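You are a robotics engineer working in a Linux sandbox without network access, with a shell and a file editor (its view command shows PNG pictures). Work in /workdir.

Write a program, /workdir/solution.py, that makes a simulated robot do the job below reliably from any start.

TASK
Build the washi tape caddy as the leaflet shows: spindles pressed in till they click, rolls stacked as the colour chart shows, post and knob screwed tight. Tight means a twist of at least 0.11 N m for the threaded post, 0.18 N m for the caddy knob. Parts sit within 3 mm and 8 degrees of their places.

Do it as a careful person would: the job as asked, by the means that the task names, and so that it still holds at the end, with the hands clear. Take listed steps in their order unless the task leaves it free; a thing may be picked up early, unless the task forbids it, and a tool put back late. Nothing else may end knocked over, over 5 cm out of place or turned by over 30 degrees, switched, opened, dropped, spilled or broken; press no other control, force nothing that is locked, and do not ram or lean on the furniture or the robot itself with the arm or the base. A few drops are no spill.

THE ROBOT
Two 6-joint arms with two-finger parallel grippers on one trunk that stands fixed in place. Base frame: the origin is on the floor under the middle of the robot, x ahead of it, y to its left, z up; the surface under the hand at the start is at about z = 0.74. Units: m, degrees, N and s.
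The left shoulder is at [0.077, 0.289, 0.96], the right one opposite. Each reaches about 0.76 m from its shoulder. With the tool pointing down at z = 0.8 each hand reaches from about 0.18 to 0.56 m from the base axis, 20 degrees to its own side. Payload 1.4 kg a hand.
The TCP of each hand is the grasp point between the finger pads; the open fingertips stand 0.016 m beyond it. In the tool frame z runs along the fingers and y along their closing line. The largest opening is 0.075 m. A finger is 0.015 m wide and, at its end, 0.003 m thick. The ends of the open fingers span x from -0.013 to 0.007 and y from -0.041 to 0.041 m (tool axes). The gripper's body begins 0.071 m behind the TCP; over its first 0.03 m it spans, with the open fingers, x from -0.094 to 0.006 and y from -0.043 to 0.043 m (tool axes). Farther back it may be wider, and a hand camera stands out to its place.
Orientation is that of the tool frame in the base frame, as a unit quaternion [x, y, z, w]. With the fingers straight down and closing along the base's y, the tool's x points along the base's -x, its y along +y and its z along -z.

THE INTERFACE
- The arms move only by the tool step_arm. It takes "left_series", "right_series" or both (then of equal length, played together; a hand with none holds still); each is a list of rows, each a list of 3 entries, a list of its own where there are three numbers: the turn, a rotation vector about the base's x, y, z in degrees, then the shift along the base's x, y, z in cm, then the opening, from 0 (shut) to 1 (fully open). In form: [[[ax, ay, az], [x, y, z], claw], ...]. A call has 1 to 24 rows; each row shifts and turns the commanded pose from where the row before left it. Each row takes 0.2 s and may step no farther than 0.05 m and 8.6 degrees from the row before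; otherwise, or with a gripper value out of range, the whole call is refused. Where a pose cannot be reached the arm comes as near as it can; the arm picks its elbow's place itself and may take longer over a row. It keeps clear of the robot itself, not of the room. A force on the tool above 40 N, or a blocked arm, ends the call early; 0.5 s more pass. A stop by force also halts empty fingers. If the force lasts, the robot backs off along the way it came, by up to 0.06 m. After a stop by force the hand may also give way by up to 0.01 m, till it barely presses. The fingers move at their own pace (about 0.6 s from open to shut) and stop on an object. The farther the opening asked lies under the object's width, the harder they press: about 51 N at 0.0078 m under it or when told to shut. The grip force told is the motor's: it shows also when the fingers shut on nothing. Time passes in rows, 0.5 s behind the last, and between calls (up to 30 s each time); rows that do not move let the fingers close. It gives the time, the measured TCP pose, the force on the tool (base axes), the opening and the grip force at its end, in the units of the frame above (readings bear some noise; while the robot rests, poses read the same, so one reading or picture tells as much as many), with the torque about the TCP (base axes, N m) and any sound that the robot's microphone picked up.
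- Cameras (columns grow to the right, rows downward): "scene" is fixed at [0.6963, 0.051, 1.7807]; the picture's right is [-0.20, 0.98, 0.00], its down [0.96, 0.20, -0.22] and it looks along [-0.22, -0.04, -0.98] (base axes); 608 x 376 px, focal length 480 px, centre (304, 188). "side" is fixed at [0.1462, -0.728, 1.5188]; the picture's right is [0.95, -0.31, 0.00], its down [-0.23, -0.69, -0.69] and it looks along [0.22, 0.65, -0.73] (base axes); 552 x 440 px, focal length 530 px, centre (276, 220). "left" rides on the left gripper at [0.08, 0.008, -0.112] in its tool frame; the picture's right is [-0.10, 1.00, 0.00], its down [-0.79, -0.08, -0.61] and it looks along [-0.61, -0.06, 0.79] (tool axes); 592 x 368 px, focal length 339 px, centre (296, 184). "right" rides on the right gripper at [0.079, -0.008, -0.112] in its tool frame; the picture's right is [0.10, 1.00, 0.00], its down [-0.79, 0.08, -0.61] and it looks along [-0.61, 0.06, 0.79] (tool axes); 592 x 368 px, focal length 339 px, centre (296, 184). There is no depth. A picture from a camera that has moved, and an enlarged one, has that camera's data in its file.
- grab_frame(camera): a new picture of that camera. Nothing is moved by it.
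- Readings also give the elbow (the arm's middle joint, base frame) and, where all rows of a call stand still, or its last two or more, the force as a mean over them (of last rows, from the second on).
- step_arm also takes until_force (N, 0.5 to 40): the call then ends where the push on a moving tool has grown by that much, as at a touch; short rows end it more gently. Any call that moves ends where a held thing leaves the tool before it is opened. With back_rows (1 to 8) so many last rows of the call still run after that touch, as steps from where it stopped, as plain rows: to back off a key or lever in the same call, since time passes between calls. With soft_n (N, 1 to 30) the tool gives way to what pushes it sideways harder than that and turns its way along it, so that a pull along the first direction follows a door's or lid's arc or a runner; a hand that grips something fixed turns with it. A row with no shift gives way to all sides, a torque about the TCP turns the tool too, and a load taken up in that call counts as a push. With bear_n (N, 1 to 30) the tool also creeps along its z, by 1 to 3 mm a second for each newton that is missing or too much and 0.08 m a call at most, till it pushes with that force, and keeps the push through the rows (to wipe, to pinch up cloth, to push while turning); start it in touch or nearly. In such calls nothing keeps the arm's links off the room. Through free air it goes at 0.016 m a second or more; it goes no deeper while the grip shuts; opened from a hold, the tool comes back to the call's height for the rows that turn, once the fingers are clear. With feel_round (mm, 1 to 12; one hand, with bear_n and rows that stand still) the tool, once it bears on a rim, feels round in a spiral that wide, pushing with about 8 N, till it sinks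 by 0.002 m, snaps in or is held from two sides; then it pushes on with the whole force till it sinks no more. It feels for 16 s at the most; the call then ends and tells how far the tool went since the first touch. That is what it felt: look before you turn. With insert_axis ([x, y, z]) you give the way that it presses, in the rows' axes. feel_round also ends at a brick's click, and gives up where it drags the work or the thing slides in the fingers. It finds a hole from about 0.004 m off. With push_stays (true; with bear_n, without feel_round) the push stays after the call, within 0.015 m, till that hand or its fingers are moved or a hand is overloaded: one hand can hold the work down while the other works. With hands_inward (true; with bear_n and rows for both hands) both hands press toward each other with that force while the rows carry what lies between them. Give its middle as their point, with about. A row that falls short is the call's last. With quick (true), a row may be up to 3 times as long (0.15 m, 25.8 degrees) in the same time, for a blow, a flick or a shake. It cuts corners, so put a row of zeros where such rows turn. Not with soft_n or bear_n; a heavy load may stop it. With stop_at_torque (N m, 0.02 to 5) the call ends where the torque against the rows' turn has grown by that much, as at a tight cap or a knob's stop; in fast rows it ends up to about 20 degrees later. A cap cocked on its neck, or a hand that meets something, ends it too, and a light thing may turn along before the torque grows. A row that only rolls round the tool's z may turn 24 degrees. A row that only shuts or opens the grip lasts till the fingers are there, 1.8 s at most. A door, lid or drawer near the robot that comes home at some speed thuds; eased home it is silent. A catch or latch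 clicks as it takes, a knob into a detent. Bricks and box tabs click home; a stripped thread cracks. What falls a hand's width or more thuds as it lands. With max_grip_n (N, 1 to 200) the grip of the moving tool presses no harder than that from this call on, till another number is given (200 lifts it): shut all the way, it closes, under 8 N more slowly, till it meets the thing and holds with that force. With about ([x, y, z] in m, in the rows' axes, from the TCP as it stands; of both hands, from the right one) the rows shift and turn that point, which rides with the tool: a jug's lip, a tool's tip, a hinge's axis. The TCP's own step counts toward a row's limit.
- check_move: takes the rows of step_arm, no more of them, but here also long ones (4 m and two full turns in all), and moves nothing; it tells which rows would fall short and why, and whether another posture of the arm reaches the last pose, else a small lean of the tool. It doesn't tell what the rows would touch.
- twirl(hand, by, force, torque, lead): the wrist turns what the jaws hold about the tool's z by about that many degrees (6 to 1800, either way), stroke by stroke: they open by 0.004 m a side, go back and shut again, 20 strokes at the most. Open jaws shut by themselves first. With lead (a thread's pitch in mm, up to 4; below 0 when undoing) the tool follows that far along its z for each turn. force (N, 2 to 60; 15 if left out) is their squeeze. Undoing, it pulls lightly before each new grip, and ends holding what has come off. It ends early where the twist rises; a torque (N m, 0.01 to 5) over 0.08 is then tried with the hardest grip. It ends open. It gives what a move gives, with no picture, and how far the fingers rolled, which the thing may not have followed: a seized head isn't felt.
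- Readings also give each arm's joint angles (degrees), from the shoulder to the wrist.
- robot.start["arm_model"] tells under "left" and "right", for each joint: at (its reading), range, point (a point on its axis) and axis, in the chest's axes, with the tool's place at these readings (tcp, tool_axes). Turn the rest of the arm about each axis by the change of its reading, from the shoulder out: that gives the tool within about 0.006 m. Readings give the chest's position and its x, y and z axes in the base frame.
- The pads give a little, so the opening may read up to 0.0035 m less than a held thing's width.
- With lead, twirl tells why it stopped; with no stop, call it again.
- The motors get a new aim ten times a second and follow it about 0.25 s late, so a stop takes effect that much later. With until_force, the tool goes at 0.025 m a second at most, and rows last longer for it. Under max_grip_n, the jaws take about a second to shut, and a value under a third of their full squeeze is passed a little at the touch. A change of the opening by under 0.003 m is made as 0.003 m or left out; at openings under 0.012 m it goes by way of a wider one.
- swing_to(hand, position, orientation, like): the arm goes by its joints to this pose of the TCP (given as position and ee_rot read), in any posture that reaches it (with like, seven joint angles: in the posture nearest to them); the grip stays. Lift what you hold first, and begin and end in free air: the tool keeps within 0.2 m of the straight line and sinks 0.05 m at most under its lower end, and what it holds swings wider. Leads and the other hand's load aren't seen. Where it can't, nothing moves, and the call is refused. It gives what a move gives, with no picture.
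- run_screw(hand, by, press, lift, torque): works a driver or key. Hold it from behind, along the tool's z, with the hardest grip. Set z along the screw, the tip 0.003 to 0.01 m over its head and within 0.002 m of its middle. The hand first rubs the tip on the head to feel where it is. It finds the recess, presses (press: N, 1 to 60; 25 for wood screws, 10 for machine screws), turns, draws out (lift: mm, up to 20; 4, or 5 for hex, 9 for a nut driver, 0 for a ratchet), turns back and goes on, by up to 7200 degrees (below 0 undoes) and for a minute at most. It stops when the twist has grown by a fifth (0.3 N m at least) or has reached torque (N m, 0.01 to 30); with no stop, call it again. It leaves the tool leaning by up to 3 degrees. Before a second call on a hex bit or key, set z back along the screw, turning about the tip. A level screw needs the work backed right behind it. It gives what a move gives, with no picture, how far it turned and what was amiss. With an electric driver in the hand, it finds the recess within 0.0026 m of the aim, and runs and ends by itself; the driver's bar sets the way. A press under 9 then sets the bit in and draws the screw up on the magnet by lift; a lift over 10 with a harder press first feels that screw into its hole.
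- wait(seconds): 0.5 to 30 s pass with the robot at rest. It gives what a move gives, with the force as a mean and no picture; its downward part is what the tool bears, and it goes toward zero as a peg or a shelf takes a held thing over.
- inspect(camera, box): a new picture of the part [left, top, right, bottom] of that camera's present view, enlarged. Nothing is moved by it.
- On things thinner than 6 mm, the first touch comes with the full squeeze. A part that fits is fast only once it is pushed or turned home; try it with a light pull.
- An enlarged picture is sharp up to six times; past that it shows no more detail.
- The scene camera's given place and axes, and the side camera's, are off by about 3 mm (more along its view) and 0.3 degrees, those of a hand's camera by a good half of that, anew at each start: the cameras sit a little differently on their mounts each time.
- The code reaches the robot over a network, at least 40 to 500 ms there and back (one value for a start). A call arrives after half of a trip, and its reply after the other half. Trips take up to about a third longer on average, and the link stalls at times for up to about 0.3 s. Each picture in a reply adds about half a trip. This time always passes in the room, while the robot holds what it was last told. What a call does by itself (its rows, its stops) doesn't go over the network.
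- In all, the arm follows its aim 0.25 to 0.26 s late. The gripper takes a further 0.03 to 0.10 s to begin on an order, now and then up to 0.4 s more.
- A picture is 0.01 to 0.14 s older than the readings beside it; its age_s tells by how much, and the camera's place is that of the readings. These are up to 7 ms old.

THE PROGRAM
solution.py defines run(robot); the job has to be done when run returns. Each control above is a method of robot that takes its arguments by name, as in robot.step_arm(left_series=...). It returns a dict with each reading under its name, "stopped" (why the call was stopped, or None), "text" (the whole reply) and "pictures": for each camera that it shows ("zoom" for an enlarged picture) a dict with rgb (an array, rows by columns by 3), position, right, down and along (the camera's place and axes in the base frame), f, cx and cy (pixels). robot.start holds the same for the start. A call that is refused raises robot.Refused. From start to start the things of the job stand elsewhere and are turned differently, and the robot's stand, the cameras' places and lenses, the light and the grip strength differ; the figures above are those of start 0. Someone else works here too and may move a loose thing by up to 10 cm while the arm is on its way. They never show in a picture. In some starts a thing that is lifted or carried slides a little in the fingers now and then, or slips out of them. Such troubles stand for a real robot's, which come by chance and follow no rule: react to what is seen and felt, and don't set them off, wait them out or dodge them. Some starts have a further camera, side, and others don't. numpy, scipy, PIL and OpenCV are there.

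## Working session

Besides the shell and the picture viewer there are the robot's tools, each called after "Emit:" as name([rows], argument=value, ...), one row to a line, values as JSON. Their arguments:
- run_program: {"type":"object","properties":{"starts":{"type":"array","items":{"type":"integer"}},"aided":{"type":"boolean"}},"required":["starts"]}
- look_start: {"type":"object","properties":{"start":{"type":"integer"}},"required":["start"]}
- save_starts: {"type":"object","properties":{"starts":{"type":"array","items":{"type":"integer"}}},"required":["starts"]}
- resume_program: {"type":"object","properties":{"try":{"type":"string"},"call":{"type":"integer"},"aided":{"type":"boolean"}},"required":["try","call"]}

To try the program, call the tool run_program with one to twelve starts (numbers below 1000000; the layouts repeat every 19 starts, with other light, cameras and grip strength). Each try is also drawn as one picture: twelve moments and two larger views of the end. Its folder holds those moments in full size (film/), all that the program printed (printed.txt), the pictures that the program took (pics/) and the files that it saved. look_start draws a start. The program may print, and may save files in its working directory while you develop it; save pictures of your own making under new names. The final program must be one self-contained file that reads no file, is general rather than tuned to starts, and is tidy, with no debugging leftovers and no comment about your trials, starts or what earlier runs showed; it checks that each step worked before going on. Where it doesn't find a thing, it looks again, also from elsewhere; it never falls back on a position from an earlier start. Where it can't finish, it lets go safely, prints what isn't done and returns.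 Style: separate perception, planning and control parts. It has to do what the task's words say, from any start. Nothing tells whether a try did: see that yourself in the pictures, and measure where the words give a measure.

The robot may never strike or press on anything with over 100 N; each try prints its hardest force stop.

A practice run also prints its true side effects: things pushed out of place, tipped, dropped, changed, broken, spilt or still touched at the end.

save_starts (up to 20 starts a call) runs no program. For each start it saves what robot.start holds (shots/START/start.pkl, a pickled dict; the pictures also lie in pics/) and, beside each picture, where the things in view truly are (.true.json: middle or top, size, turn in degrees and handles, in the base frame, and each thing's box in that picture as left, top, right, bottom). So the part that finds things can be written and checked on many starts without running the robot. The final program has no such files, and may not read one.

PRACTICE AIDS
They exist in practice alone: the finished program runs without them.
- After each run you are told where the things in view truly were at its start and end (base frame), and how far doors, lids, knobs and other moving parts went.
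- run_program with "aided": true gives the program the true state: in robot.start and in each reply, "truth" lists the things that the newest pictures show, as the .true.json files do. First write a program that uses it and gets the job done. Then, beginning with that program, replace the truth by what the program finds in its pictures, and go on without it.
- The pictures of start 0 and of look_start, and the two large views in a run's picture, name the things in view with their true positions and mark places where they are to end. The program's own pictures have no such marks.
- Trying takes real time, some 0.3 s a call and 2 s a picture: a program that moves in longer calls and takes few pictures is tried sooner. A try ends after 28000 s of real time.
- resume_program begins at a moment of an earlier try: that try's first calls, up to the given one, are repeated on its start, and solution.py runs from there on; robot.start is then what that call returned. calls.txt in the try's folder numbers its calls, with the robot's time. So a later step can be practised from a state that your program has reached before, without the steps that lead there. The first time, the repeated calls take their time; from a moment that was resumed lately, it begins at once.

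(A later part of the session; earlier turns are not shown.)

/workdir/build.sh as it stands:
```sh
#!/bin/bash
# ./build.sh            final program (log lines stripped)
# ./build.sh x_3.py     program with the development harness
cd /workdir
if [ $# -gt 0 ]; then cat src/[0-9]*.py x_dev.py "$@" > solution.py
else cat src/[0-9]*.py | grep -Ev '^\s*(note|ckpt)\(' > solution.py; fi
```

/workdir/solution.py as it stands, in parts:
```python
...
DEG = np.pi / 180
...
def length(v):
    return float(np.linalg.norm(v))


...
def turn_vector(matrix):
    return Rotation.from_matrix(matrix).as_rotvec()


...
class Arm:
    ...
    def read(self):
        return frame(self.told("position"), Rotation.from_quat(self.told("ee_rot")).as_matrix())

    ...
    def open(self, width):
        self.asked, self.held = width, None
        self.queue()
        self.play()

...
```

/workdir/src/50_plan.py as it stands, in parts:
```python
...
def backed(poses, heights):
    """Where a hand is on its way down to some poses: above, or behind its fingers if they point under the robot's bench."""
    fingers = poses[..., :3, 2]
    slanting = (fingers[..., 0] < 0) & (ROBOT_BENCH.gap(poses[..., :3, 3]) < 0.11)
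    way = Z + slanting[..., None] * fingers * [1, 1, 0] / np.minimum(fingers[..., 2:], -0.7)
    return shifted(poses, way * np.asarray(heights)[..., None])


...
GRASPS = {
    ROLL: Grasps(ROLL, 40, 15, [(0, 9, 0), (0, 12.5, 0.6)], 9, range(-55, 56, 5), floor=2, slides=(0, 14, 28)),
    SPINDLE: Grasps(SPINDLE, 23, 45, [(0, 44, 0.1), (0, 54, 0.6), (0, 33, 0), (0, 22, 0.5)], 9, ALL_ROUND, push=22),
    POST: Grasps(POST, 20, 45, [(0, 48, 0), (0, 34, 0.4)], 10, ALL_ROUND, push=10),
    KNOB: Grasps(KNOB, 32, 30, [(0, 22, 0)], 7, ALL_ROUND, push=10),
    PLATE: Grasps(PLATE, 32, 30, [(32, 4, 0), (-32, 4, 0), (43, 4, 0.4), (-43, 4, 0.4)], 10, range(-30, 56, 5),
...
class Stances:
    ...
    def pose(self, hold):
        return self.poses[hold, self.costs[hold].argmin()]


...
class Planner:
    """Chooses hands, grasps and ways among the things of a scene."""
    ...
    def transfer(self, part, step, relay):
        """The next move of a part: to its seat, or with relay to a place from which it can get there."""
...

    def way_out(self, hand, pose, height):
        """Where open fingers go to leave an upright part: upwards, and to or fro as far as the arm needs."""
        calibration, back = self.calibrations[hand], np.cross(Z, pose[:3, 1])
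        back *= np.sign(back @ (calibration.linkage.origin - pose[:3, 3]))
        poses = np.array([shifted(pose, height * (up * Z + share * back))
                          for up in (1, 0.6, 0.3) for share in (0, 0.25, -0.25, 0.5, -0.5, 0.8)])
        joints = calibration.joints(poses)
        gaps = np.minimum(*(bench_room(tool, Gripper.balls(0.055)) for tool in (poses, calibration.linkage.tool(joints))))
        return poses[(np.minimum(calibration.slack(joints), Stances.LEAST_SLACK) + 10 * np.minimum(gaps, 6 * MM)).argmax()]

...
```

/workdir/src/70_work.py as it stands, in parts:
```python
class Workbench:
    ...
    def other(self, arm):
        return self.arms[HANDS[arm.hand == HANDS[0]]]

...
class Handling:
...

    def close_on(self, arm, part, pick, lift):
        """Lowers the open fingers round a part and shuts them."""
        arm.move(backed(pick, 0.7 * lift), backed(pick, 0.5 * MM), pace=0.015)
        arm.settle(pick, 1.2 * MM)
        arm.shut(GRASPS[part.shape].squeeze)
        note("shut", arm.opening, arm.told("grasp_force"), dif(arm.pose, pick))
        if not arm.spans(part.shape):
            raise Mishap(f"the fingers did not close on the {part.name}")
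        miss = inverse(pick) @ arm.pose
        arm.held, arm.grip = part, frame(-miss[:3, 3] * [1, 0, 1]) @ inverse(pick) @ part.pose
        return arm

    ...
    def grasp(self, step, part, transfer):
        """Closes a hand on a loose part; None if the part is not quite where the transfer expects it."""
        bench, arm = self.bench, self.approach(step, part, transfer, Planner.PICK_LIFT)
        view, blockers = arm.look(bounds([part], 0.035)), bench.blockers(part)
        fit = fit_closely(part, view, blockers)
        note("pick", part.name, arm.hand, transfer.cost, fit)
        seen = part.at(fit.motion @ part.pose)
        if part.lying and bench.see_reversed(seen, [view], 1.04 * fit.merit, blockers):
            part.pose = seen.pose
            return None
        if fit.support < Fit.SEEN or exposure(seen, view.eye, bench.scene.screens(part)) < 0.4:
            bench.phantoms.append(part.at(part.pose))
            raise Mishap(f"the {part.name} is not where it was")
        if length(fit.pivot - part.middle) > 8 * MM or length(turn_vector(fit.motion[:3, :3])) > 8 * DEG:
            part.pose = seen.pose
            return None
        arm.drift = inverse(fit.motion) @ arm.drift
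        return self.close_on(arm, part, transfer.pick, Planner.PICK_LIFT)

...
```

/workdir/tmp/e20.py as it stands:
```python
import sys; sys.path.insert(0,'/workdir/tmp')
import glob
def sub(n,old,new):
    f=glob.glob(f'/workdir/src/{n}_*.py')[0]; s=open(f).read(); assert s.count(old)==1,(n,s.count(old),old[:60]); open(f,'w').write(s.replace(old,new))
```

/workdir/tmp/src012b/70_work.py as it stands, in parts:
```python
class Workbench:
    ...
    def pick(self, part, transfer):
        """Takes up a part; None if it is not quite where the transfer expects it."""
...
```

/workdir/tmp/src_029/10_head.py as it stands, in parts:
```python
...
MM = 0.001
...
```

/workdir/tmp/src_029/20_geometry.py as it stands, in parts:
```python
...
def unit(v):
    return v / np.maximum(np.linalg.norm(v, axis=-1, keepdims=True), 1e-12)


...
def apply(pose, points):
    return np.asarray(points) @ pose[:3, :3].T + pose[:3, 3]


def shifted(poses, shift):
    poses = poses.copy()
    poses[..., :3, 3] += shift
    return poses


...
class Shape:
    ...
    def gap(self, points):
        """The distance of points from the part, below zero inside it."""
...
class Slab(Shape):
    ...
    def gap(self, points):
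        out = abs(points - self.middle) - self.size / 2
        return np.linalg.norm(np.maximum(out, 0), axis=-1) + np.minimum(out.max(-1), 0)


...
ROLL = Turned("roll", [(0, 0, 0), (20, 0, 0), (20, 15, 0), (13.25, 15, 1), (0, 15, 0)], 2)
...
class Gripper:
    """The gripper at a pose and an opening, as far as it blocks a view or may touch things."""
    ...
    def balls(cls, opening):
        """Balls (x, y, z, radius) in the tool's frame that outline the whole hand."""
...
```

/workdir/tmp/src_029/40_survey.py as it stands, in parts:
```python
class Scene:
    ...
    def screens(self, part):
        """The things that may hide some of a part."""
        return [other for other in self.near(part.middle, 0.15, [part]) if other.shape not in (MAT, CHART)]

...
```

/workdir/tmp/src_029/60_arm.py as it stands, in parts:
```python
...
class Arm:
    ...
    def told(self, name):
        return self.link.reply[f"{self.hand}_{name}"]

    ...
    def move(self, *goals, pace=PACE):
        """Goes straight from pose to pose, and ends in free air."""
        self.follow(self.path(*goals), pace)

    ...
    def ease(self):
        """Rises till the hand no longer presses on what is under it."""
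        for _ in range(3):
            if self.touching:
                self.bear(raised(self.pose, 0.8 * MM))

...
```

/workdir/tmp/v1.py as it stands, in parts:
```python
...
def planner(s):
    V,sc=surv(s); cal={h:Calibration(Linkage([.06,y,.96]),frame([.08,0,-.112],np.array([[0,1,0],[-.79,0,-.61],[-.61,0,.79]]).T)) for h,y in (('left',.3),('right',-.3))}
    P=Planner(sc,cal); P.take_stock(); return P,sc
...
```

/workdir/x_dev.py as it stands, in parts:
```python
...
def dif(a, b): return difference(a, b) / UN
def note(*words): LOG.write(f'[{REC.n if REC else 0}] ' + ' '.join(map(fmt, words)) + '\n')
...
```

View /workdir/tmp/o.png

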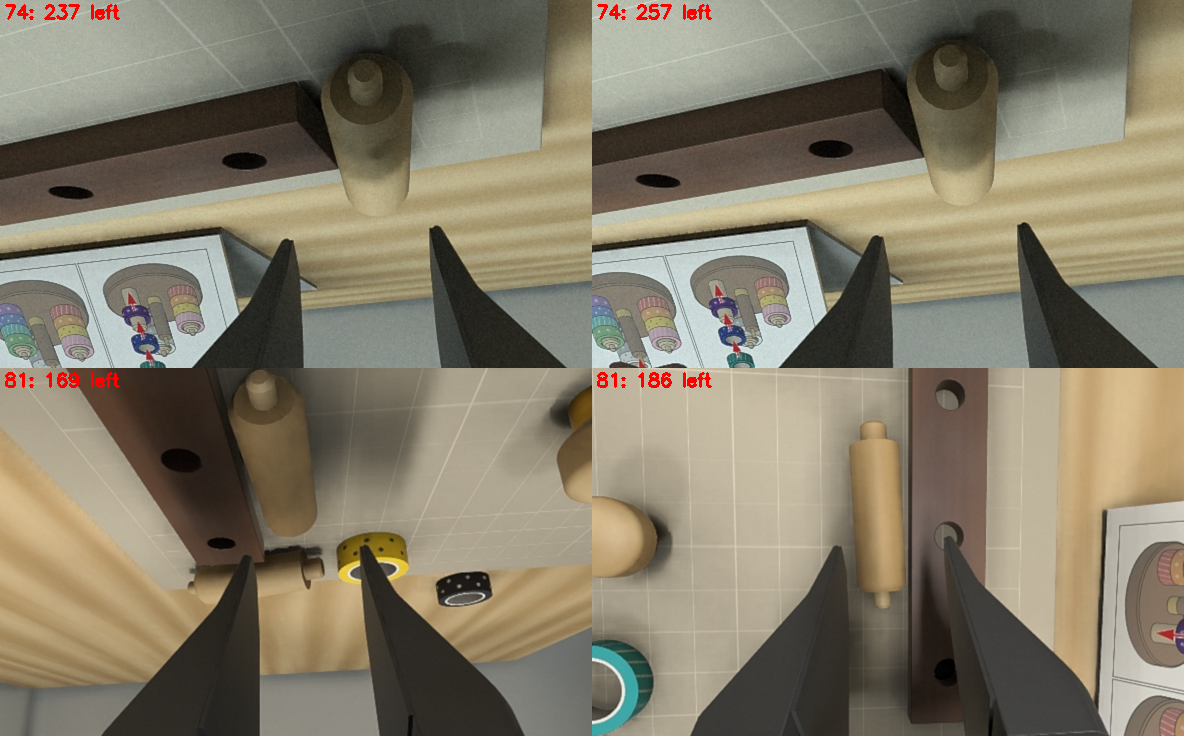

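```bash
cd /workdir; grep -h MISHAP runs/018_*/notes.txt runs/021_*/notes.txt runs/029_*/notes.txt | sed 's/^\[[0-9]*\] MISHAP //; s/\(black\|brown\|grey\|white\|red\|orange\|yellow\|pink\|purple\|blue\|teal\|green\) roll/roll/; s/left\|right\|back//g' | cut -c1-70 | sort | uniq -c | sort -rn; echo; grep -B3 "MISHAP.*\(met something\|was stopped\|did not close\)" runs/018_*/notes.txt runs/02[1359]_*/notes.txt | grep "pick\|MISHAP" | cut -c1-170; echo; grep -h " pick " runs/018_*/notes.txt runs/02[19]_*/notes.txt | awk '{for(i=1;i<=NF;i++) if($i ~ /^sup=/) {c=$(i-1); k=$(i-3)}; b=(c<1)?"a<1":(c<2.5)?"b<2.5":(c<5)?"c<5":(c<10)?"d<10":"e>10"; n[k" "b]++} END{for(x in n) print x,n[x]}' | sort
```

```text
     10 the roll is not where it was
      8 the post can't be laid down
      8 the plate is not found
      8 the base is not found
      3 the spindle is not where it was
      3 the  hand has met something
      2 the roll has slipped out
      2 the plate does not go on
      2 the base is not where it was
      2 the  spindle is not seen to be home
      1 the spindle sits badly in the hand
      1 the spindle is not seen in the hand
      1 the spindle has slipped out
      1 the spindle has not clicked
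      1 the spindle does not go on
      1 the roll does not go on
      1 the post sits badly in the hand
      1 the post has slipped out
      1 the plate sits badly in the hand
      1 the plate is not seen to be home
      1 the plate has slipped out
      1 the knob does not go on
      1 the  arm was stopped: stopped in row 5 ( hand): the force on the tool 
      1 the  arm was stopped: stopped in row 4 ( hand): the arm was blocked (f
      1 the  arm was stopped: stopped in row 1 ( hand): the force on the tool 
      1 no hand can get at the spindle
      1 no hand can get at the roll

runs/018_start47/notes.txt-[435] pick blue roll right 17.86 sup=0.99/117 d=[ 0.05  0.19  0.    1.14  0.2  -1.09] sd=[0.41 0.29 0.5  0.04 0.05 0.27]
runs/018_start47/notes.txt:[436] MISHAP the right hand has met something
runs/018_start51/notes.txt:[510] MISHAP the right arm was stopped: stopped in row 1 (right hand): the force on the tool passed its limit at 40 N (the readings are from af
runs/018_start56/notes.txt-[505] pick knob right 6.085 sup=0.80/81 d=[ 0.03  0.01 -0.    0.39 -0.21 -2.37] sd=[0.44 0.44 0.5  0.07 0.08 0.4 ]
runs/018_start56/notes.txt:[507] MISHAP the right arm was stopped: stopped in row 4 (right hand): the arm was blocked (forearm on something outside); the commanded pose i
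runs/029_start74/notes.txt:[239] MISHAP the left arm was stopped: stopped in row 5 (left hand): the force on the tool passed its limit at 40 N (the readings are from afte
runs/029_start81/notes.txt-[169] pick spindle left 2.895 sup=0.91/154 d=[-0.19 -0.01  0.79  7.16  2.56  1.19] sd=[0.21 0.5  0.08 0.04 0.33 0.24]
runs/029_start81/notes.txt:[170] MISHAP the left hand has met something
runs/029_start81/notes.txt-[186] pick spindle left 2.961 sup=0.85/180 d=[ 6.01 -3.72 -0.2  -1.37  2.32 -5.41] sd=[0.71 2.19 0.13 0.06 0.08 0.42]
runs/029_start81/notes.txt:[187] MISHAP the left hand has met something

knob a<1 32
knob b<2.5 1
knob c<5 3
knob d<10 1
plate a<1 6
plate b<2.5 26
plate c<5 2
plate d<10 5
plate e>10 1
post a<1 33
post b<2.5 4
post c<5 1
roll b<2.5 264
roll c<5 179
roll d<10 13
roll e>10 7
spindle a<1 8
spindle b<2.5 70
spindle c<5 96
spindle d<10 27
spindle e>10 5
```

```bash
cd /workdir; for s in 76 78 79 81 82 83 84; do echo "== $s"; grep -B7 "MISHAP" runs/029_start$s/notes.txt | grep -v "follow\|anchor\|CKPT" | cut -c1-170; done
```

```text
== 76
[149]   seated sup=0.58/344 d=[-0.16  0.16  0.01  0.14 -0.09 -4.64] sd=[0.18 0.16 0.25 0.12 0.16 0.15] [ 0.03 -0.2   0.11]
[149] STEP back spindle 312.8
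[151] pick spindle right 3.047 sup=0.20/134 d=[ -0.04  -0.     3.89  -9.3  -20.4    2.33] sd=[0.49 0.5  0.25 0.14 0.2  1.27]
[151]   reversed 5.438 against 0.5809
[154] pick spindle right 1.38 sup=0.40/124 d=[-0.01 -0.   -0.59  1.26 18.28 -1.71] sd=[0.5  0.5  0.14 0.1  0.38 1.29]
[154]   reversed 2.93 against 2.784
[154] MISHAP the spindle is not where it was
== 78
[195]   seated sup=0.76/180 d=[ 0.01  0.08  0.01  0.15 -0.08 -5.46] sd=[0.21 0.17 0.25 0.15 0.15 0.24] [ 0.1  -0.07 -0.46]
[195] STEP left spindle 413.4
[199] pick spindle left 2.596 sup=0.18/156 d=[-0.03  0.01  5.49 -5.62 14.15 -0.14] sd=[0.49 0.5  0.43 0.25 0.64 1.72]
[199]   reversed -0.4348 against 0.3597
[199] MISHAP the spindle is not where it was
--
[531]   seated sup=0.77/219 d=[  0.17   0.56  -0.05   0.08   0.19 -10.33] sd=[0.28 0.25 1.36 0.21 0.17 0.16] [0.01 0.21 0.17]
[531] STEP plate 981.7
[533] pick plate right 3.553 sup=0.76/133 d=[-0.3  -0.72  0.08  2.86 -1.15  1.99] sd=[0.16 0.11 0.19 0.52 0.11 0.23]
[538] shut 0.0313 26.9 [ 0.03 -0.08 -0.09  1.04 -0.48  1.15]
[540] place inf lean 50
[540] MISHAP the plate sits badly in the hand
== 79
[289] slid [ 0.23 -0.17 -0.49  1.16 -0.49 -0.32] [-4.3, -1.8, 3.0]
[293]   seated sup=0.78/148 d=[  0.1   -0.17   0.55   1.84  -0.6  -25.39] sd=[0.38 0.31 1.36 0.21 0.21 0.18] [ 1.86 -0.58  0.11]
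[293] STEP grey roll 513.8
[295] pick grey roll right 2.656 sup=0.06/151 d=[  0.02   0.01   0.   -19.45 -13.57  -0.91] sd=[0.44 0.47 0.5  0.41 1.39 0.75]
[295] MISHAP the grey roll is not where it was
--
[540]   held sup=0.74/159 d=[-0.65  0.74  0.13 -0.21 -0.02  0.12] sd=[0.33 0.34 0.49 0.19 0.17 0.15] wide 7.36 7.463 
[543]   held sup=0.71/160 d=[-3.4   8.56  0.14 -0.1   0.07  0.02] sd=[0.37 0.39 0.49 0.17 0.17 0.15] wide 5.598 7.099 
[543] peck 0 before [ 0.96 -0.87 -0.27  2.33 -1.58 -0.01] after [ 0.    0.    0.   -0.16  3.06  0.61] aside [0. 0.] [0.5, 1.0, 7.5]
[543] MISHAP the knob does not go on
== 81
[167]   seated sup=0.84/211 d=[ 0.05  0.16 -0.    0.15  0.04 -5.18] sd=[0.16 0.17 0.25 0.13 0.13 0.34] [ 0.06  0.07 -0.18]
[167] STEP left spindle 337.9
[169] pick spindle left 2.895 sup=0.91/154 d=[-0.19 -0.01  0.79  7.16  2.56  1.19] sd=[0.21 0.5  0.08 0.04 0.33 0.24]
[169]   reversed 7.534 against 9.486
[170] MISHAP the left hand has met something
[170] STEP left spindle 347.4
[181] doubted []
[186] pick spindle left 2.961 sup=0.85/180 d=[ 6.01 -3.72 -0.2  -1.37  2.32 -5.41] sd=[0.71 2.19 0.13 0.06 0.08 0.42]
[186]   reversed 5.271 against 9.351
[187] MISHAP the left hand has met something
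--
[337] slid [-0.15  0.23  0.18  1.69 -0.19  1.65] [-0.1, 0.5, 1.3]
[341]   seated sup=0.81/270 d=[  0.08   0.01  -0.04   1.49   0.29 -10.45] sd=[0.31 0.28 1.5  0.14 0.17 0.15] [1.49 0.3  0.05]
[341] STEP red roll 680.4
[344] pick red roll left 2.032 sup=0.01/103 d=[-0.    0.    0.   -0.34 14.76 -0.06] sd=[0.5  0.5  0.5  0.41 0.54 2.03]
[344] MISHAP the red roll is not where it was
== 82
[42] STEP post 96.6
[46] pick post right 0.3544 sup=0.77/160 d=[-0.42  0.31  0.    1.26 -0.57 -0.78] sd=[0.11 0.34 0.5  0.38 0.08 0.24]
[51] shut 0.0189 39.5 [-0.13 -0.03  0.26 -1.24  0.82 -0.58]
[53] place 0.000926 lean 35
   [54] stopped in row 7 (right hand): the held thing left the tool; the commanded pose is now the measured one ['stopped in row 7 (right hand): the held thing left the t
[54] MISHAP the post has slipped out
== 83
[249] STEP brown roll 453.1
[251] pick brown roll left 2.66 sup=0.83/151 d=[ 5.89 -6.79  0.02  0.78 -5.74  0.73] sd=[0.26 0.24 0.5  0.08 0.33 0.15]
[253] pick brown roll left 3.094 sup=0.89/151 d=[ 0.15 -0.1   0.    0.05  1.56  0.64] sd=[0.29 0.23 0.5  0.2  0.17 0.12]
[255] shut 0.0388 11.3 [ 0.25 -0.05  0.22  0.75  1.23  0.46]
[257] place 1.736 lean 35
   [258] stopped in row 5 (left hand): the held thing left the tool; the commanded pose is now the measured one ['stopped in row 5 (left hand): the held thing left the to
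[258] MISHAP the brown roll has slipped out
== 84
[204] press 10 [-0.18  0.05  0.06 -0.92  0.12 -2.98] [-4.1, -2.6, 13.9] [-0.09, 0.13, 0.04]
   [205] None ['heard: snap']
[205] press 15 [-0.48  0.66 -0.01 -1.85 -1.72 -6.11] [-4.9, -2.5, 16.9] [-0.17, -0.01, -0.04]
[206] eased [-0.21 -0.39  0.36  1.36  1.    0.42] [-3.8, -1.6, -1.5]
[210]   seated sup=0.31/256 d=[-0.17 -0.11 -0.01 -0.53  0.69 -4.72] sd=[0.2  0.22 0.25 0.19 0.17 0.23] [-0.47  0.59  0.28]
[210] MISHAP the left spindle is not seen to be home
--
[460]   seated sup=0.75/137 d=[ -0.15   0.45   0.27   2.26   0.43 -25.88] sd=[0.34 0.38 1.46 0.22 0.18 0.22] [ 2.2   0.41 -0.38]
[460] STEP teal roll 913.2
[462] pick teal roll right 2.37 sup=0.89/151 d=[ 0.09 -0.   -0.   -1.58  2.54  0.04] sd=[0.23 0.22 0.5  0.17 0.17 0.2 ]
[465] shut 0.0384 11.7 [ 0.05 -0.17 -0.07  0.46 -0.58 -1.25]
   [466] stopped in row 4 (right hand): the held thing left the tool; the commanded pose is now the measured one ['stopped in row 4 (right hand): the held thing left the 
[466] MISHAP the teal roll has slipped out
--
[520]   seated sup=0.71/253 d=[ 0.31  0.3   0.08 -1.62  0.2  -9.61] sd=[0.31 0.29 1.49 0.17 0.16 0.16] [-1.66  0.24  0.9 ]
[520] STEP plate 1039
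[522] pick plate right 2.112 sup=0.63/289 d=[-0.17 -0.42 -0.33 -1.18 -2.5   1.6 ] sd=[0.11 0.1  0.14 0.27 0.41 0.18]
[527] shut 0.0312 29.5 [-0.03 -0.42  0.09  1.1   0.34  2.07]
   [528] stopped in row 4 (right hand): the held thing left the tool; the commanded pose is now the measured one ['stopped in row 4 (right hand): the held thing left the 
[528] MISHAP the plate has slipped out
```

```bash
cd /workdir; cat > tmp/e22.py <<'E'
from e20 import sub
sub('50','''    def way_out(self, hand, pose, height):''','''    def sidestep(self, part, pick):
        """For a low part whose neighbours leave a finger little room, the shift that takes it clear of them; else None."""
        neighbours = self.scene.screens(part)
        if not neighbours or not (part.lying or part.shape is ROLL):
            return None
        fingers = apply(pick, Gripper.balls(GRASPS[part.shape].width + 2 * self.PICK_MARGIN)[:, :3])
        shifts = np.outer([0, -11, 11], unit(pick[:3, 1] * [1, 1, 0])) * MM
        gaps = np.array([min(other.gap(fingers + shift).min() for other in neighbours) for shift in shifts])
        return shifts[gaps.argmax()] if gaps[0] < 6 * MM and gaps.max() > gaps[0] + 2 * MM else None

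    def way_out(self, hand, pose, height):''')
sub('70','''    def close_on(self, arm, part, pick, lift):
        """Lowers the open fingers round a part and shuts them."""
        arm.move(backed(pick, 0.7 * lift), backed(pick, 0.5 * MM), pace=0.015)
''','''    def close_on(self, arm, part, pick, lift, aside=None):
        """Lowers the open fingers round a part and shuts them. If one lands on a neighbour, they take the part aside."""
        arm.move(backed(pick, 0.7 * lift), backed(pick, 0.5 * MM), pace=0.015 if aside is None else 0.007)
        if aside is not None and arm.pose[2, 3] > pick[2, 3] + 4 * MM:
            note("  ASIDE", aside / MM, dif(arm.pose, pick), arm.told("wrist_force"))
            pick, part.pose = shifted(pick, aside), shifted(part.pose, aside)
            arm.ease()
            arm.move(shifted(arm.pose, aside), backed(pick, MM), pace=0.005)
''')
sub('70','''        return self.close_on(arm, part, transfer.pick, Planner.PICK_LIFT)''','''        return self.close_on(arm, part, transfer.pick, Planner.PICK_LIFT, self.planner.sidestep(part, transfer.pick))''')
E
cd tmp; python e22.py; cd ..; cat x_9.py x_10.py; cat x_dev.py; cat x_3.py
```

```text
def experiment(robot):
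    J = load(PATH); J.steps[COUNT:] = []; J.steps[0].failures = []; J.troubles = (Mishap, robot.Refused, ValueError, LookupError)
    J.work(); J.withdraw()
PATH, COUNT = '/workdir/tmp/st_025_start69_568.pkl', 1
# ---------------- dev harness
import pickle, io, traceback, time, os, sys
np.set_printoptions(precision=2, suppress=True, linewidth=200)
SHAPES = {s.name: s for s in (MAT, CHART, BASE, RACK, PLATE, ROLL, POST, SPINDLE, KNOB, BENCH, LEAFLET)}
class Rec:
    def __init__(s, robot, first=0):
        s.robot, s.start, s.Refused, s.log, s.n = robot, robot.start, robot.Refused, [('start', {}, s.pack(robot.start))], first
    def pack(s, r):
        r = dict(r); r['pictures'] = {k: dict(p, rgb=cv2.imencode('.png', np.ascontiguousarray(p['rgb']), [cv2.IMWRITE_PNG_COMPRESSION, 1])[1]) for k, p in (r.get('pictures') or {}).items()}; return r
    def __getattr__(s, name):
        def f(**a):
            s.n += 1; r = getattr(s.robot, name)(**a); s.log.append((name, a, s.pack(r)))
            extra = [l for l in r['text'].split('\n') if not l.startswith(('time', 'left_', 'right_', 'chest', 'left joints', 'right joints'))]
            if name not in ('grab_frame', 'inspect') and (extra or r['stopped']): LOG.write(f'   [{s.n}] {r["stopped"]} {extra}\n')
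            return r
        return f
LOG = io.StringIO(); REC = None
def fmt(w):
    if isinstance(w, Fit): return f'sup={w.support:.2f}/{w.seen} d={dif(w.motion @ frame(apply(inverse(w.motion), w.pivot)), frame(apply(inverse(w.motion), w.pivot)))} sd={np.sqrt(np.diag(w.covariance)) / UN}'
    if isinstance(w, float): return f'{w:.4g}'
    return str(w)
UN = np.r_[[DEG] * 3, [MM] * 3]
def dif(a, b): return difference(a, b) / UN
def note(*words): LOG.write(f'[{REC.n if REC else 0}] ' + ' '.join(map(fmt, words)) + '\n')
class Pk(pickle.Pickler):
    def persistent_id(s, o):
        if isinstance(o, Rec): return 'robot'
        if isinstance(o, Shape) and SHAPES.get(o.name) is o: return o.name
    def reducer_override(s, o):
        if isinstance(o, type) and globals().get(o.__name__) is o and o.__module__ == Pk.__module__: return eval, (f'__import__("builtins").DEVG["{o.__name__}"]',)
        return NotImplemented
class Un(pickle.Unpickler):
    def persistent_load(s, i): return REC if i == 'robot' else SHAPES[i]
import builtins; builtins.DEVG = globals()
def ckpt(obj, name):
    if getattr(REC.robot, 'replay', False) is not True:
        Pk(open(f'ck_{name}.pkl', 'wb')).dump((REC.n, obj))
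    note('CKPT', name, 'cpu', time.process_time())
def load(path):
    REC.n, obj = Un(open(path, 'rb')).load(); return obj
_run = run
def run(robot):
    global REC
    REC = Rec(robot)
    try: experiment(REC)
    except Exception: print(traceback.format_exc()[-900:])
    finally:
        if getattr(robot, 'replay', False) is not True:
            pickle.dump(REC.log, open('record.pkl', 'wb')); open('notes.txt', 'w').write(LOG.getvalue())
        print('calls', REC.n, 'cpu', round(time.process_time()))
class Finished(BaseException): pass
_recover = Job.recover
def recover(J, step):
    if LOG.getvalue().count('MISHAP') > 11: raise Finished
    import sys; _recover(J, step)
Job.recover = recover
_note = note
def note(*words):
    if words[0] == 'MISHAP' and not isinstance(words[1], Mishap): words += ('EXCEPTION', traceback.format_exc()[-700:])
    _note(*words)
def experiment(robot):
    try: _run(robot)
    except Finished: print('aborted')
    finally: print('t', robot.log[-1][2].get('time'), 'exceptions', LOG.getvalue().count('EXCEPTION'))
```

```bash
cd /workdir; cat > tmp/e23.py <<'E'
from e20 import sub
sub('70','''length(turn_vector(fit.motion[:3, :3])) > 8 * DEG:''','''length(turn_vector(fit.motion[:3, :3])) > 5 * DEG:''')
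E
cd tmp; python e23.py; cd ..; echo "PATH, COUNT = '/workdir/runs/029_start81/ck_2.pkl', 1" > x_10.py; ./build.sh x_9.py x_10.py; python -c "compile(open('solution.py').read(),'s','exec')"; sed -n '165,168p' runs/029_start81/calls.txt
```

```text
165 337.9 s step_arm
166 337.9 s inspect
167 338.4 s inspect
168 345.5 s step_arm
```

Emit:
resume_program(try="029_start81", call=167)

```text
start 81: the program ran to its end; ended at 397 s after 31 calls; force stops 0; side effects: none; picture: runs/030_start81/film.png
truly, at the start (base frame, m): black washi roll middle [0.35, 0.481, 0.747], turned -33.0 degrees; brown washi roll middle [0.431, 0.207, 0.756], turned 177.0 degrees; grey washi roll middle [0.281, -0.278, 0.756], turned 110.0 degrees; white washi roll middle [0.371, -0.233, 0.756], turned 132.0 degrees; red washi roll middle [0.21, 0.222, 0.747], turned -177.0 degrees; orange washi roll middle [0.186, 0.335, 0.747], turned 177.0 degrees; yellow washi roll middle [0.432, 0.391, 0.756], turned 93.0 degrees; pink washi roll middle [0.339, -0.047, 0.756], turned 131.0 degrees; purple washi roll middle [0.193, 0.141, 0.747], turned -158.0 degrees; blue washi roll middle [0.19, -0.158, 0.747], turned 61.0 degrees; teal washi roll middle [0.351, 0.217, 0.756], turned 82.0 degrees; green washi roll middle [0.287, 0.3, 0.756], turned -80.0 degrees; three-armed plate middle [0.489, -0.17, 0.761], turned -90.0 degrees; threaded post middle [0.51, -0.055, 0.79], turned 90.0 degrees; spindle middle [0.502, 0.394, 0.76], turned 10.0 degrees; spindle middle [0.51, 0.285, 0.793], turned 90.0 degrees
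truly, at the end (base frame, m): black washi roll middle [0.35, 0.481, 0.747], turned -33.0 degrees; brown washi roll middle [0.431, 0.207, 0.756], turned 177.0 degrees; grey washi roll middle [0.281, -0.278, 0.756], turned 110.0 degrees; white washi roll middle [0.371, -0.233, 0.756], turned 132.0 degrees; red washi roll middle [0.21, 0.222, 0.747], turned -177.0 degrees; orange washi roll middle [0.186, 0.335, 0.747], turned 177.0 degrees; yellow washi roll middle [0.432, 0.391, 0.756], turned 93.0 degrees; pink washi roll middle [0.339, -0.047, 0.756], turned 131.0 degrees; purple washi roll middle [0.193, 0.141, 0.747], turned -158.0 degrees; blue washi roll middle [0.19, -0.158, 0.747], turned 61.0 degrees; teal washi roll middle [0.351, 0.217, 0.756], turned 82.0 degrees; green washi roll middle [0.287, 0.3, 0.756], turned -80.0 degrees; three-armed plate middle [0.489, -0.17, 0.761], turned -90.0 degrees; threaded post middle [0.442, 0.08, 0.808], turned 112.0 degrees; spindle middle [0.501, 0.398, 0.761], turned 104.0 degrees; spindle middle [0.487, 0.081, 0.799], turned 81.0 degrees
calls 198 cpu 9
```

```bash
cd /workdir; cut -c1-170 runs/030_start81/notes.txt | head -30; echo "PATH, COUNT = '/workdir/runs/029_start74/ck_3.pkl', 1" > x_10.py; ./build.sh x_9.py x_10.py
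```

```text
[167] STEP left spindle 337.9
[169] pick spindle left 2.895 sup=0.91/159 d=[-0.15 -0.    0.8   7.32  2.42  1.15] sd=[0.2  0.5  0.08 0.04 0.34 0.24]
[169]   reversed 7.224 against 9.976
[170]   ASIDE [-10.99  -0.45  -0.  ] [ 0.88 -0.12 -0.37  0.41  0.2   9.05] [-1.1, -2.4, 12.1]
[175] shut 0.0216 49.5 [ 0.14  0.34  0.04  0.15 -0.58  0.05]
[177]   follow sup=0.79/526 d=[-0.    0.    0.18  0.01 -0.23 -0.  ] sd=[0.02 0.02 0.21 0.07 0.16 0.05]
[177] place 1.173 lean 55
[180]   follow sup=0.77/526 d=[-0.    0.    0.02 -0.04 -0.15 -0.01] sd=[0.02 0.02 0.23 0.08 0.17 0.05]
[181]   anchor left sup=0.76/348 d=[-0.01 -0.14 -0.4  -0.11  0.12  0.2 ] sd=[0.07 0.12 0.1  0.21 0.08 0.28]
[181]   held sup=0.80/230 d=[-0.18  0.13 -0.08 -0.23 -0.6   0.23] sd=[0.24 0.18 0.5  0.14 0.19 0.2 ] wide 9.766 9.886 
[181]   reversed 6.743 against 11.37
[181] align [  1.09  -0.21  -0.56  -0.42   1.89 -15.91]
[183]   follow sup=0.75/508 d=[-0.    0.   -0.17 -0.05 -0.08 -0.01] sd=[0.02 0.02 0.22 0.08 0.17 0.05]
[184]   anchor left sup=0.79/375 d=[-0.07 -0.09  0.17  0.24  0.3  -0.2 ] sd=[0.07 0.1  0.09 0.18 0.06 0.23]
[184]   held sup=0.82/233 d=[-0.11  0.02  0.03  0.08  0.07 -0.57] sd=[0.25 0.19 1.   0.14 0.2  0.2 ] near 10.23 10.23 
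[186]   follow sup=0.74/481 d=[-0.    0.    0.04 -0.06 -0.01 -0.01] sd=[0.02 0.02 0.22 0.08 0.16 0.05]
[187]   anchor left sup=0.81/372 d=[-0.01  0.03 -0.04 -0.13 -0.36 -0.32] sd=[0.06 0.09 0.09 0.15 0.06 0.21]
[187]   held sup=0.78/214 d=[-0.09 -0.01  0.05 -0.   -0.01 -0.13] sd=[0.23 0.18 0.5  0.14 0.19 0.21] wide 9.127 9.154 
[187] peck 0 before [ 0.2  -0.25  0.18 -0.31  0.41 -0.6 ] after [ 0.    0.    0.   -0.27 -0.15 -5.79] aside [0. 0.] [-1.4, 1.5, 1.7]
[188] press 10 [-0.23  0.62 -0.17 -1.    0.27 -2.21] [-1.9, 1.0, 13.7] [-0.04, 0.07, -0.03]
   [189] None ['heard: snap']
[189] press 15 [-0.31  0.72 -0.05 -2.02  0.28 -4.17] [-0.8, 3.7, 18.0] [-0.23, 0.24, -0.09]
[190] eased [ 0.19 -0.85  0.41  0.42  0.97  0.31] [-0.4, -1.2, -1.5]
[193]   follow sup=0.75/489 d=[-0.   -0.   -0.12  1.74  0.04 -0.01] sd=[0.02 0.02 0.22 0.07 0.17 0.05]
[194]   anchor left sup=0.86/327 d=[-0.03  0.09  0.14 -1.54  0.35  0.95] sd=[0.07 0.11 0.11 0.15 0.07 0.2 ]
[194]   seated sup=0.89/212 d=[-0.01 -0.1  -0.   -0.14  0.08 -5.28] sd=[0.17 0.16 0.25 0.14 0.17 0.71] [-0.09  0.07 -0.28]
[194] CKPT 3 cpu 9.055
```

Emit:
resume_program(try="029_start74", call=235)

```text
start 74: the program ran to its end; ended at 571 s after 30 calls; force stops 0; side effects: none; picture: runs/031_start74/film.png
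truly, at the start (base frame, m): black washi roll middle [0.371, 0.251, 0.756], turned -95.0 degrees; brown washi roll middle [0.338, -0.356, 0.753], turned -62.0 degrees; grey washi roll middle [0.31, -0.121, 0.747], turned -150.0 degrees; white washi roll middle [0.489, -0.345, 0.756], turned -64.0 degrees; red washi roll middle [0.406, 0.117, 0.756], turned 65.0 degrees; orange washi roll middle [0.531, 0.113, 0.756], turned -75.0 degrees; yellow washi roll middle [0.503, 0.327, 0.756], turned 9.0 degrees; pink washi roll middle [0.395, -0.155, 0.756], turned 59.0 degrees; purple washi roll middle [0.404, -0.279, 0.756], turned 31.0 degrees; blue washi roll middle [0.313, -0.23, 0.747], turned -124.0 degrees; teal washi roll middle [0.292, 0.151, 0.747], turned 41.0 degrees; green washi roll middle [0.48, 0.207, 0.756], turned -60.0 degrees; three-armed plate middle [0.589, -0.27, 0.761], turned -90.0 degrees; threaded post middle [0.61, -0.155, 0.79], turned 90.0 degrees; spindle middle [0.617, 0.289, 0.761], turned -102.0 degrees; spindle middle [0.561, 0.21, 0.761], turned -3.0 degrees
truly, at the end (base frame, m): black washi roll middle [0.371, 0.251, 0.756], turned -95.0 degrees; brown washi roll middle [0.338, -0.356, 0.753], turned -62.0 degrees; grey washi roll middle [0.31, -0.121, 0.747], turned -150.0 degrees; white washi roll middle [0.489, -0.345, 0.756], turned -64.0 degrees; red washi roll middle [0.406, 0.117, 0.756], turned 65.0 degrees; orange washi roll middle [0.531, 0.113, 0.756], turned -75.0 degrees; yellow washi roll middle [0.503, 0.327, 0.756], turned 9.0 degrees; pink washi roll middle [0.395, -0.155, 0.756], turned 59.0 degrees; purple washi roll middle [0.404, -0.279, 0.756], turned 31.0 degrees; blue washi roll middle [0.313, -0.23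, 0.747], turned -124.0 degrees; teal washi roll middle [0.292, 0.151, 0.747], turned 41.0 degrees; green washi roll middle [0.48, 0.207, 0.756], turned -60.0 degrees; three-armed plate middle [0.59, -0.27, 0.761], turned -90.0 degrees; threaded post middle [0.544, -0.012, 0.808], turned 115.0 degrees; spindle middle [0.525, -0.053, 0.799], turned -153.0 degrees; spindle middle [0.589, -0.008, 0.799], turned -167.0 degrees
calls 265 cpu 25
```

```bash
cd /workdir; cut -c1-170 runs/031_start74/notes.txt | grep -v "follow\|anchor" | head -30; ./build.sh x_3.py; cp -r src tmp/src_032; (timeout 500 python mock.py x_3.py 0 2>&1 | tail -4)
```

```text
[235] STEP right spindle 491.7
[237] pick spindle left 8.301 sup=0.79/159 d=[-0.04 -0.19  0.34  0.26  3.25  1.78] sd=[0.49 0.24 0.08 0.41 0.1  0.18]
[237]   reversed 5.613 against 8.449
[242] shut 0.0218 42.9 [-0.1   0.11 -0.15 -0.81 -1.08 -0.52]
[244] place 1.846 lean 45
[248]   held sup=0.78/205 d=[-0.19  0.13 -0.06  0.3   0.04 -1.86] sd=[0.25 0.2  1.   0.16 0.2  0.43] near 9.09 3.669 
[248]   reversed 6.995 against 10.45
[248] align [  0.58  -0.47   0.03   3.23   0.87 -11.7 ]
[251]   held sup=0.77/204 d=[ 0.02  0.13  0.03 -0.15  0.06 -0.2 ] sd=[0.24 0.21 0.98 0.17 0.21 0.47] near 8.788 8.775 
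[254]   held sup=0.75/187 d=[ 0.02 -0.01 -0.   -0.15 -0.08  0.85] sd=[0.24 0.21 0.97 0.17 0.21 0.45] near 8.196 8.005 
[254] peck 0 before [ 0.17 -0.04  0.15  0.87  1.59  0.11] after [ 0.    0.    0.    0.09 -0.65 -2.57] aside [0. 0.] [-3.0, 5.0, 1.5]
[255] press 10 [-0.35  1.09 -0.28 -1.08 -0.71 -3.21] [3.1, -4.2, 10.7] [0.02, 0.03, 0.03]
   [256] None ['heard: snap']
[256] press 15 [-0.41  1.44 -0.02 -2.25  0.08 -6.58] [-4.5, 4.8, 15.6] [-0.11, -0.2, -0.05]
[257] eased [-0.06 -0.07  0.47 -0.09 -0.57  0.75] [2.3, -5.0, -1.3]
[261]   seated sup=0.85/281 d=[ 0.03  0.04 -0.01 -0.01 -0.15 -5.2 ] sd=[0.16 0.14 0.25 0.12 0.14 0.24] [-0.03 -0.13 -0.2 ]
[261] CKPT 4 cpu 24.98
[427] place 0.7338 lean 30
[444] STEP knob 677.8
[446] pick knob right 0.5483 sup=0.90/100 d=[0. 0. 0. 0. 0. 0.] sd=[0.5  0.5  0.5  2.92 2.92 2.52]
[450] place 0.1227 lean 35
```

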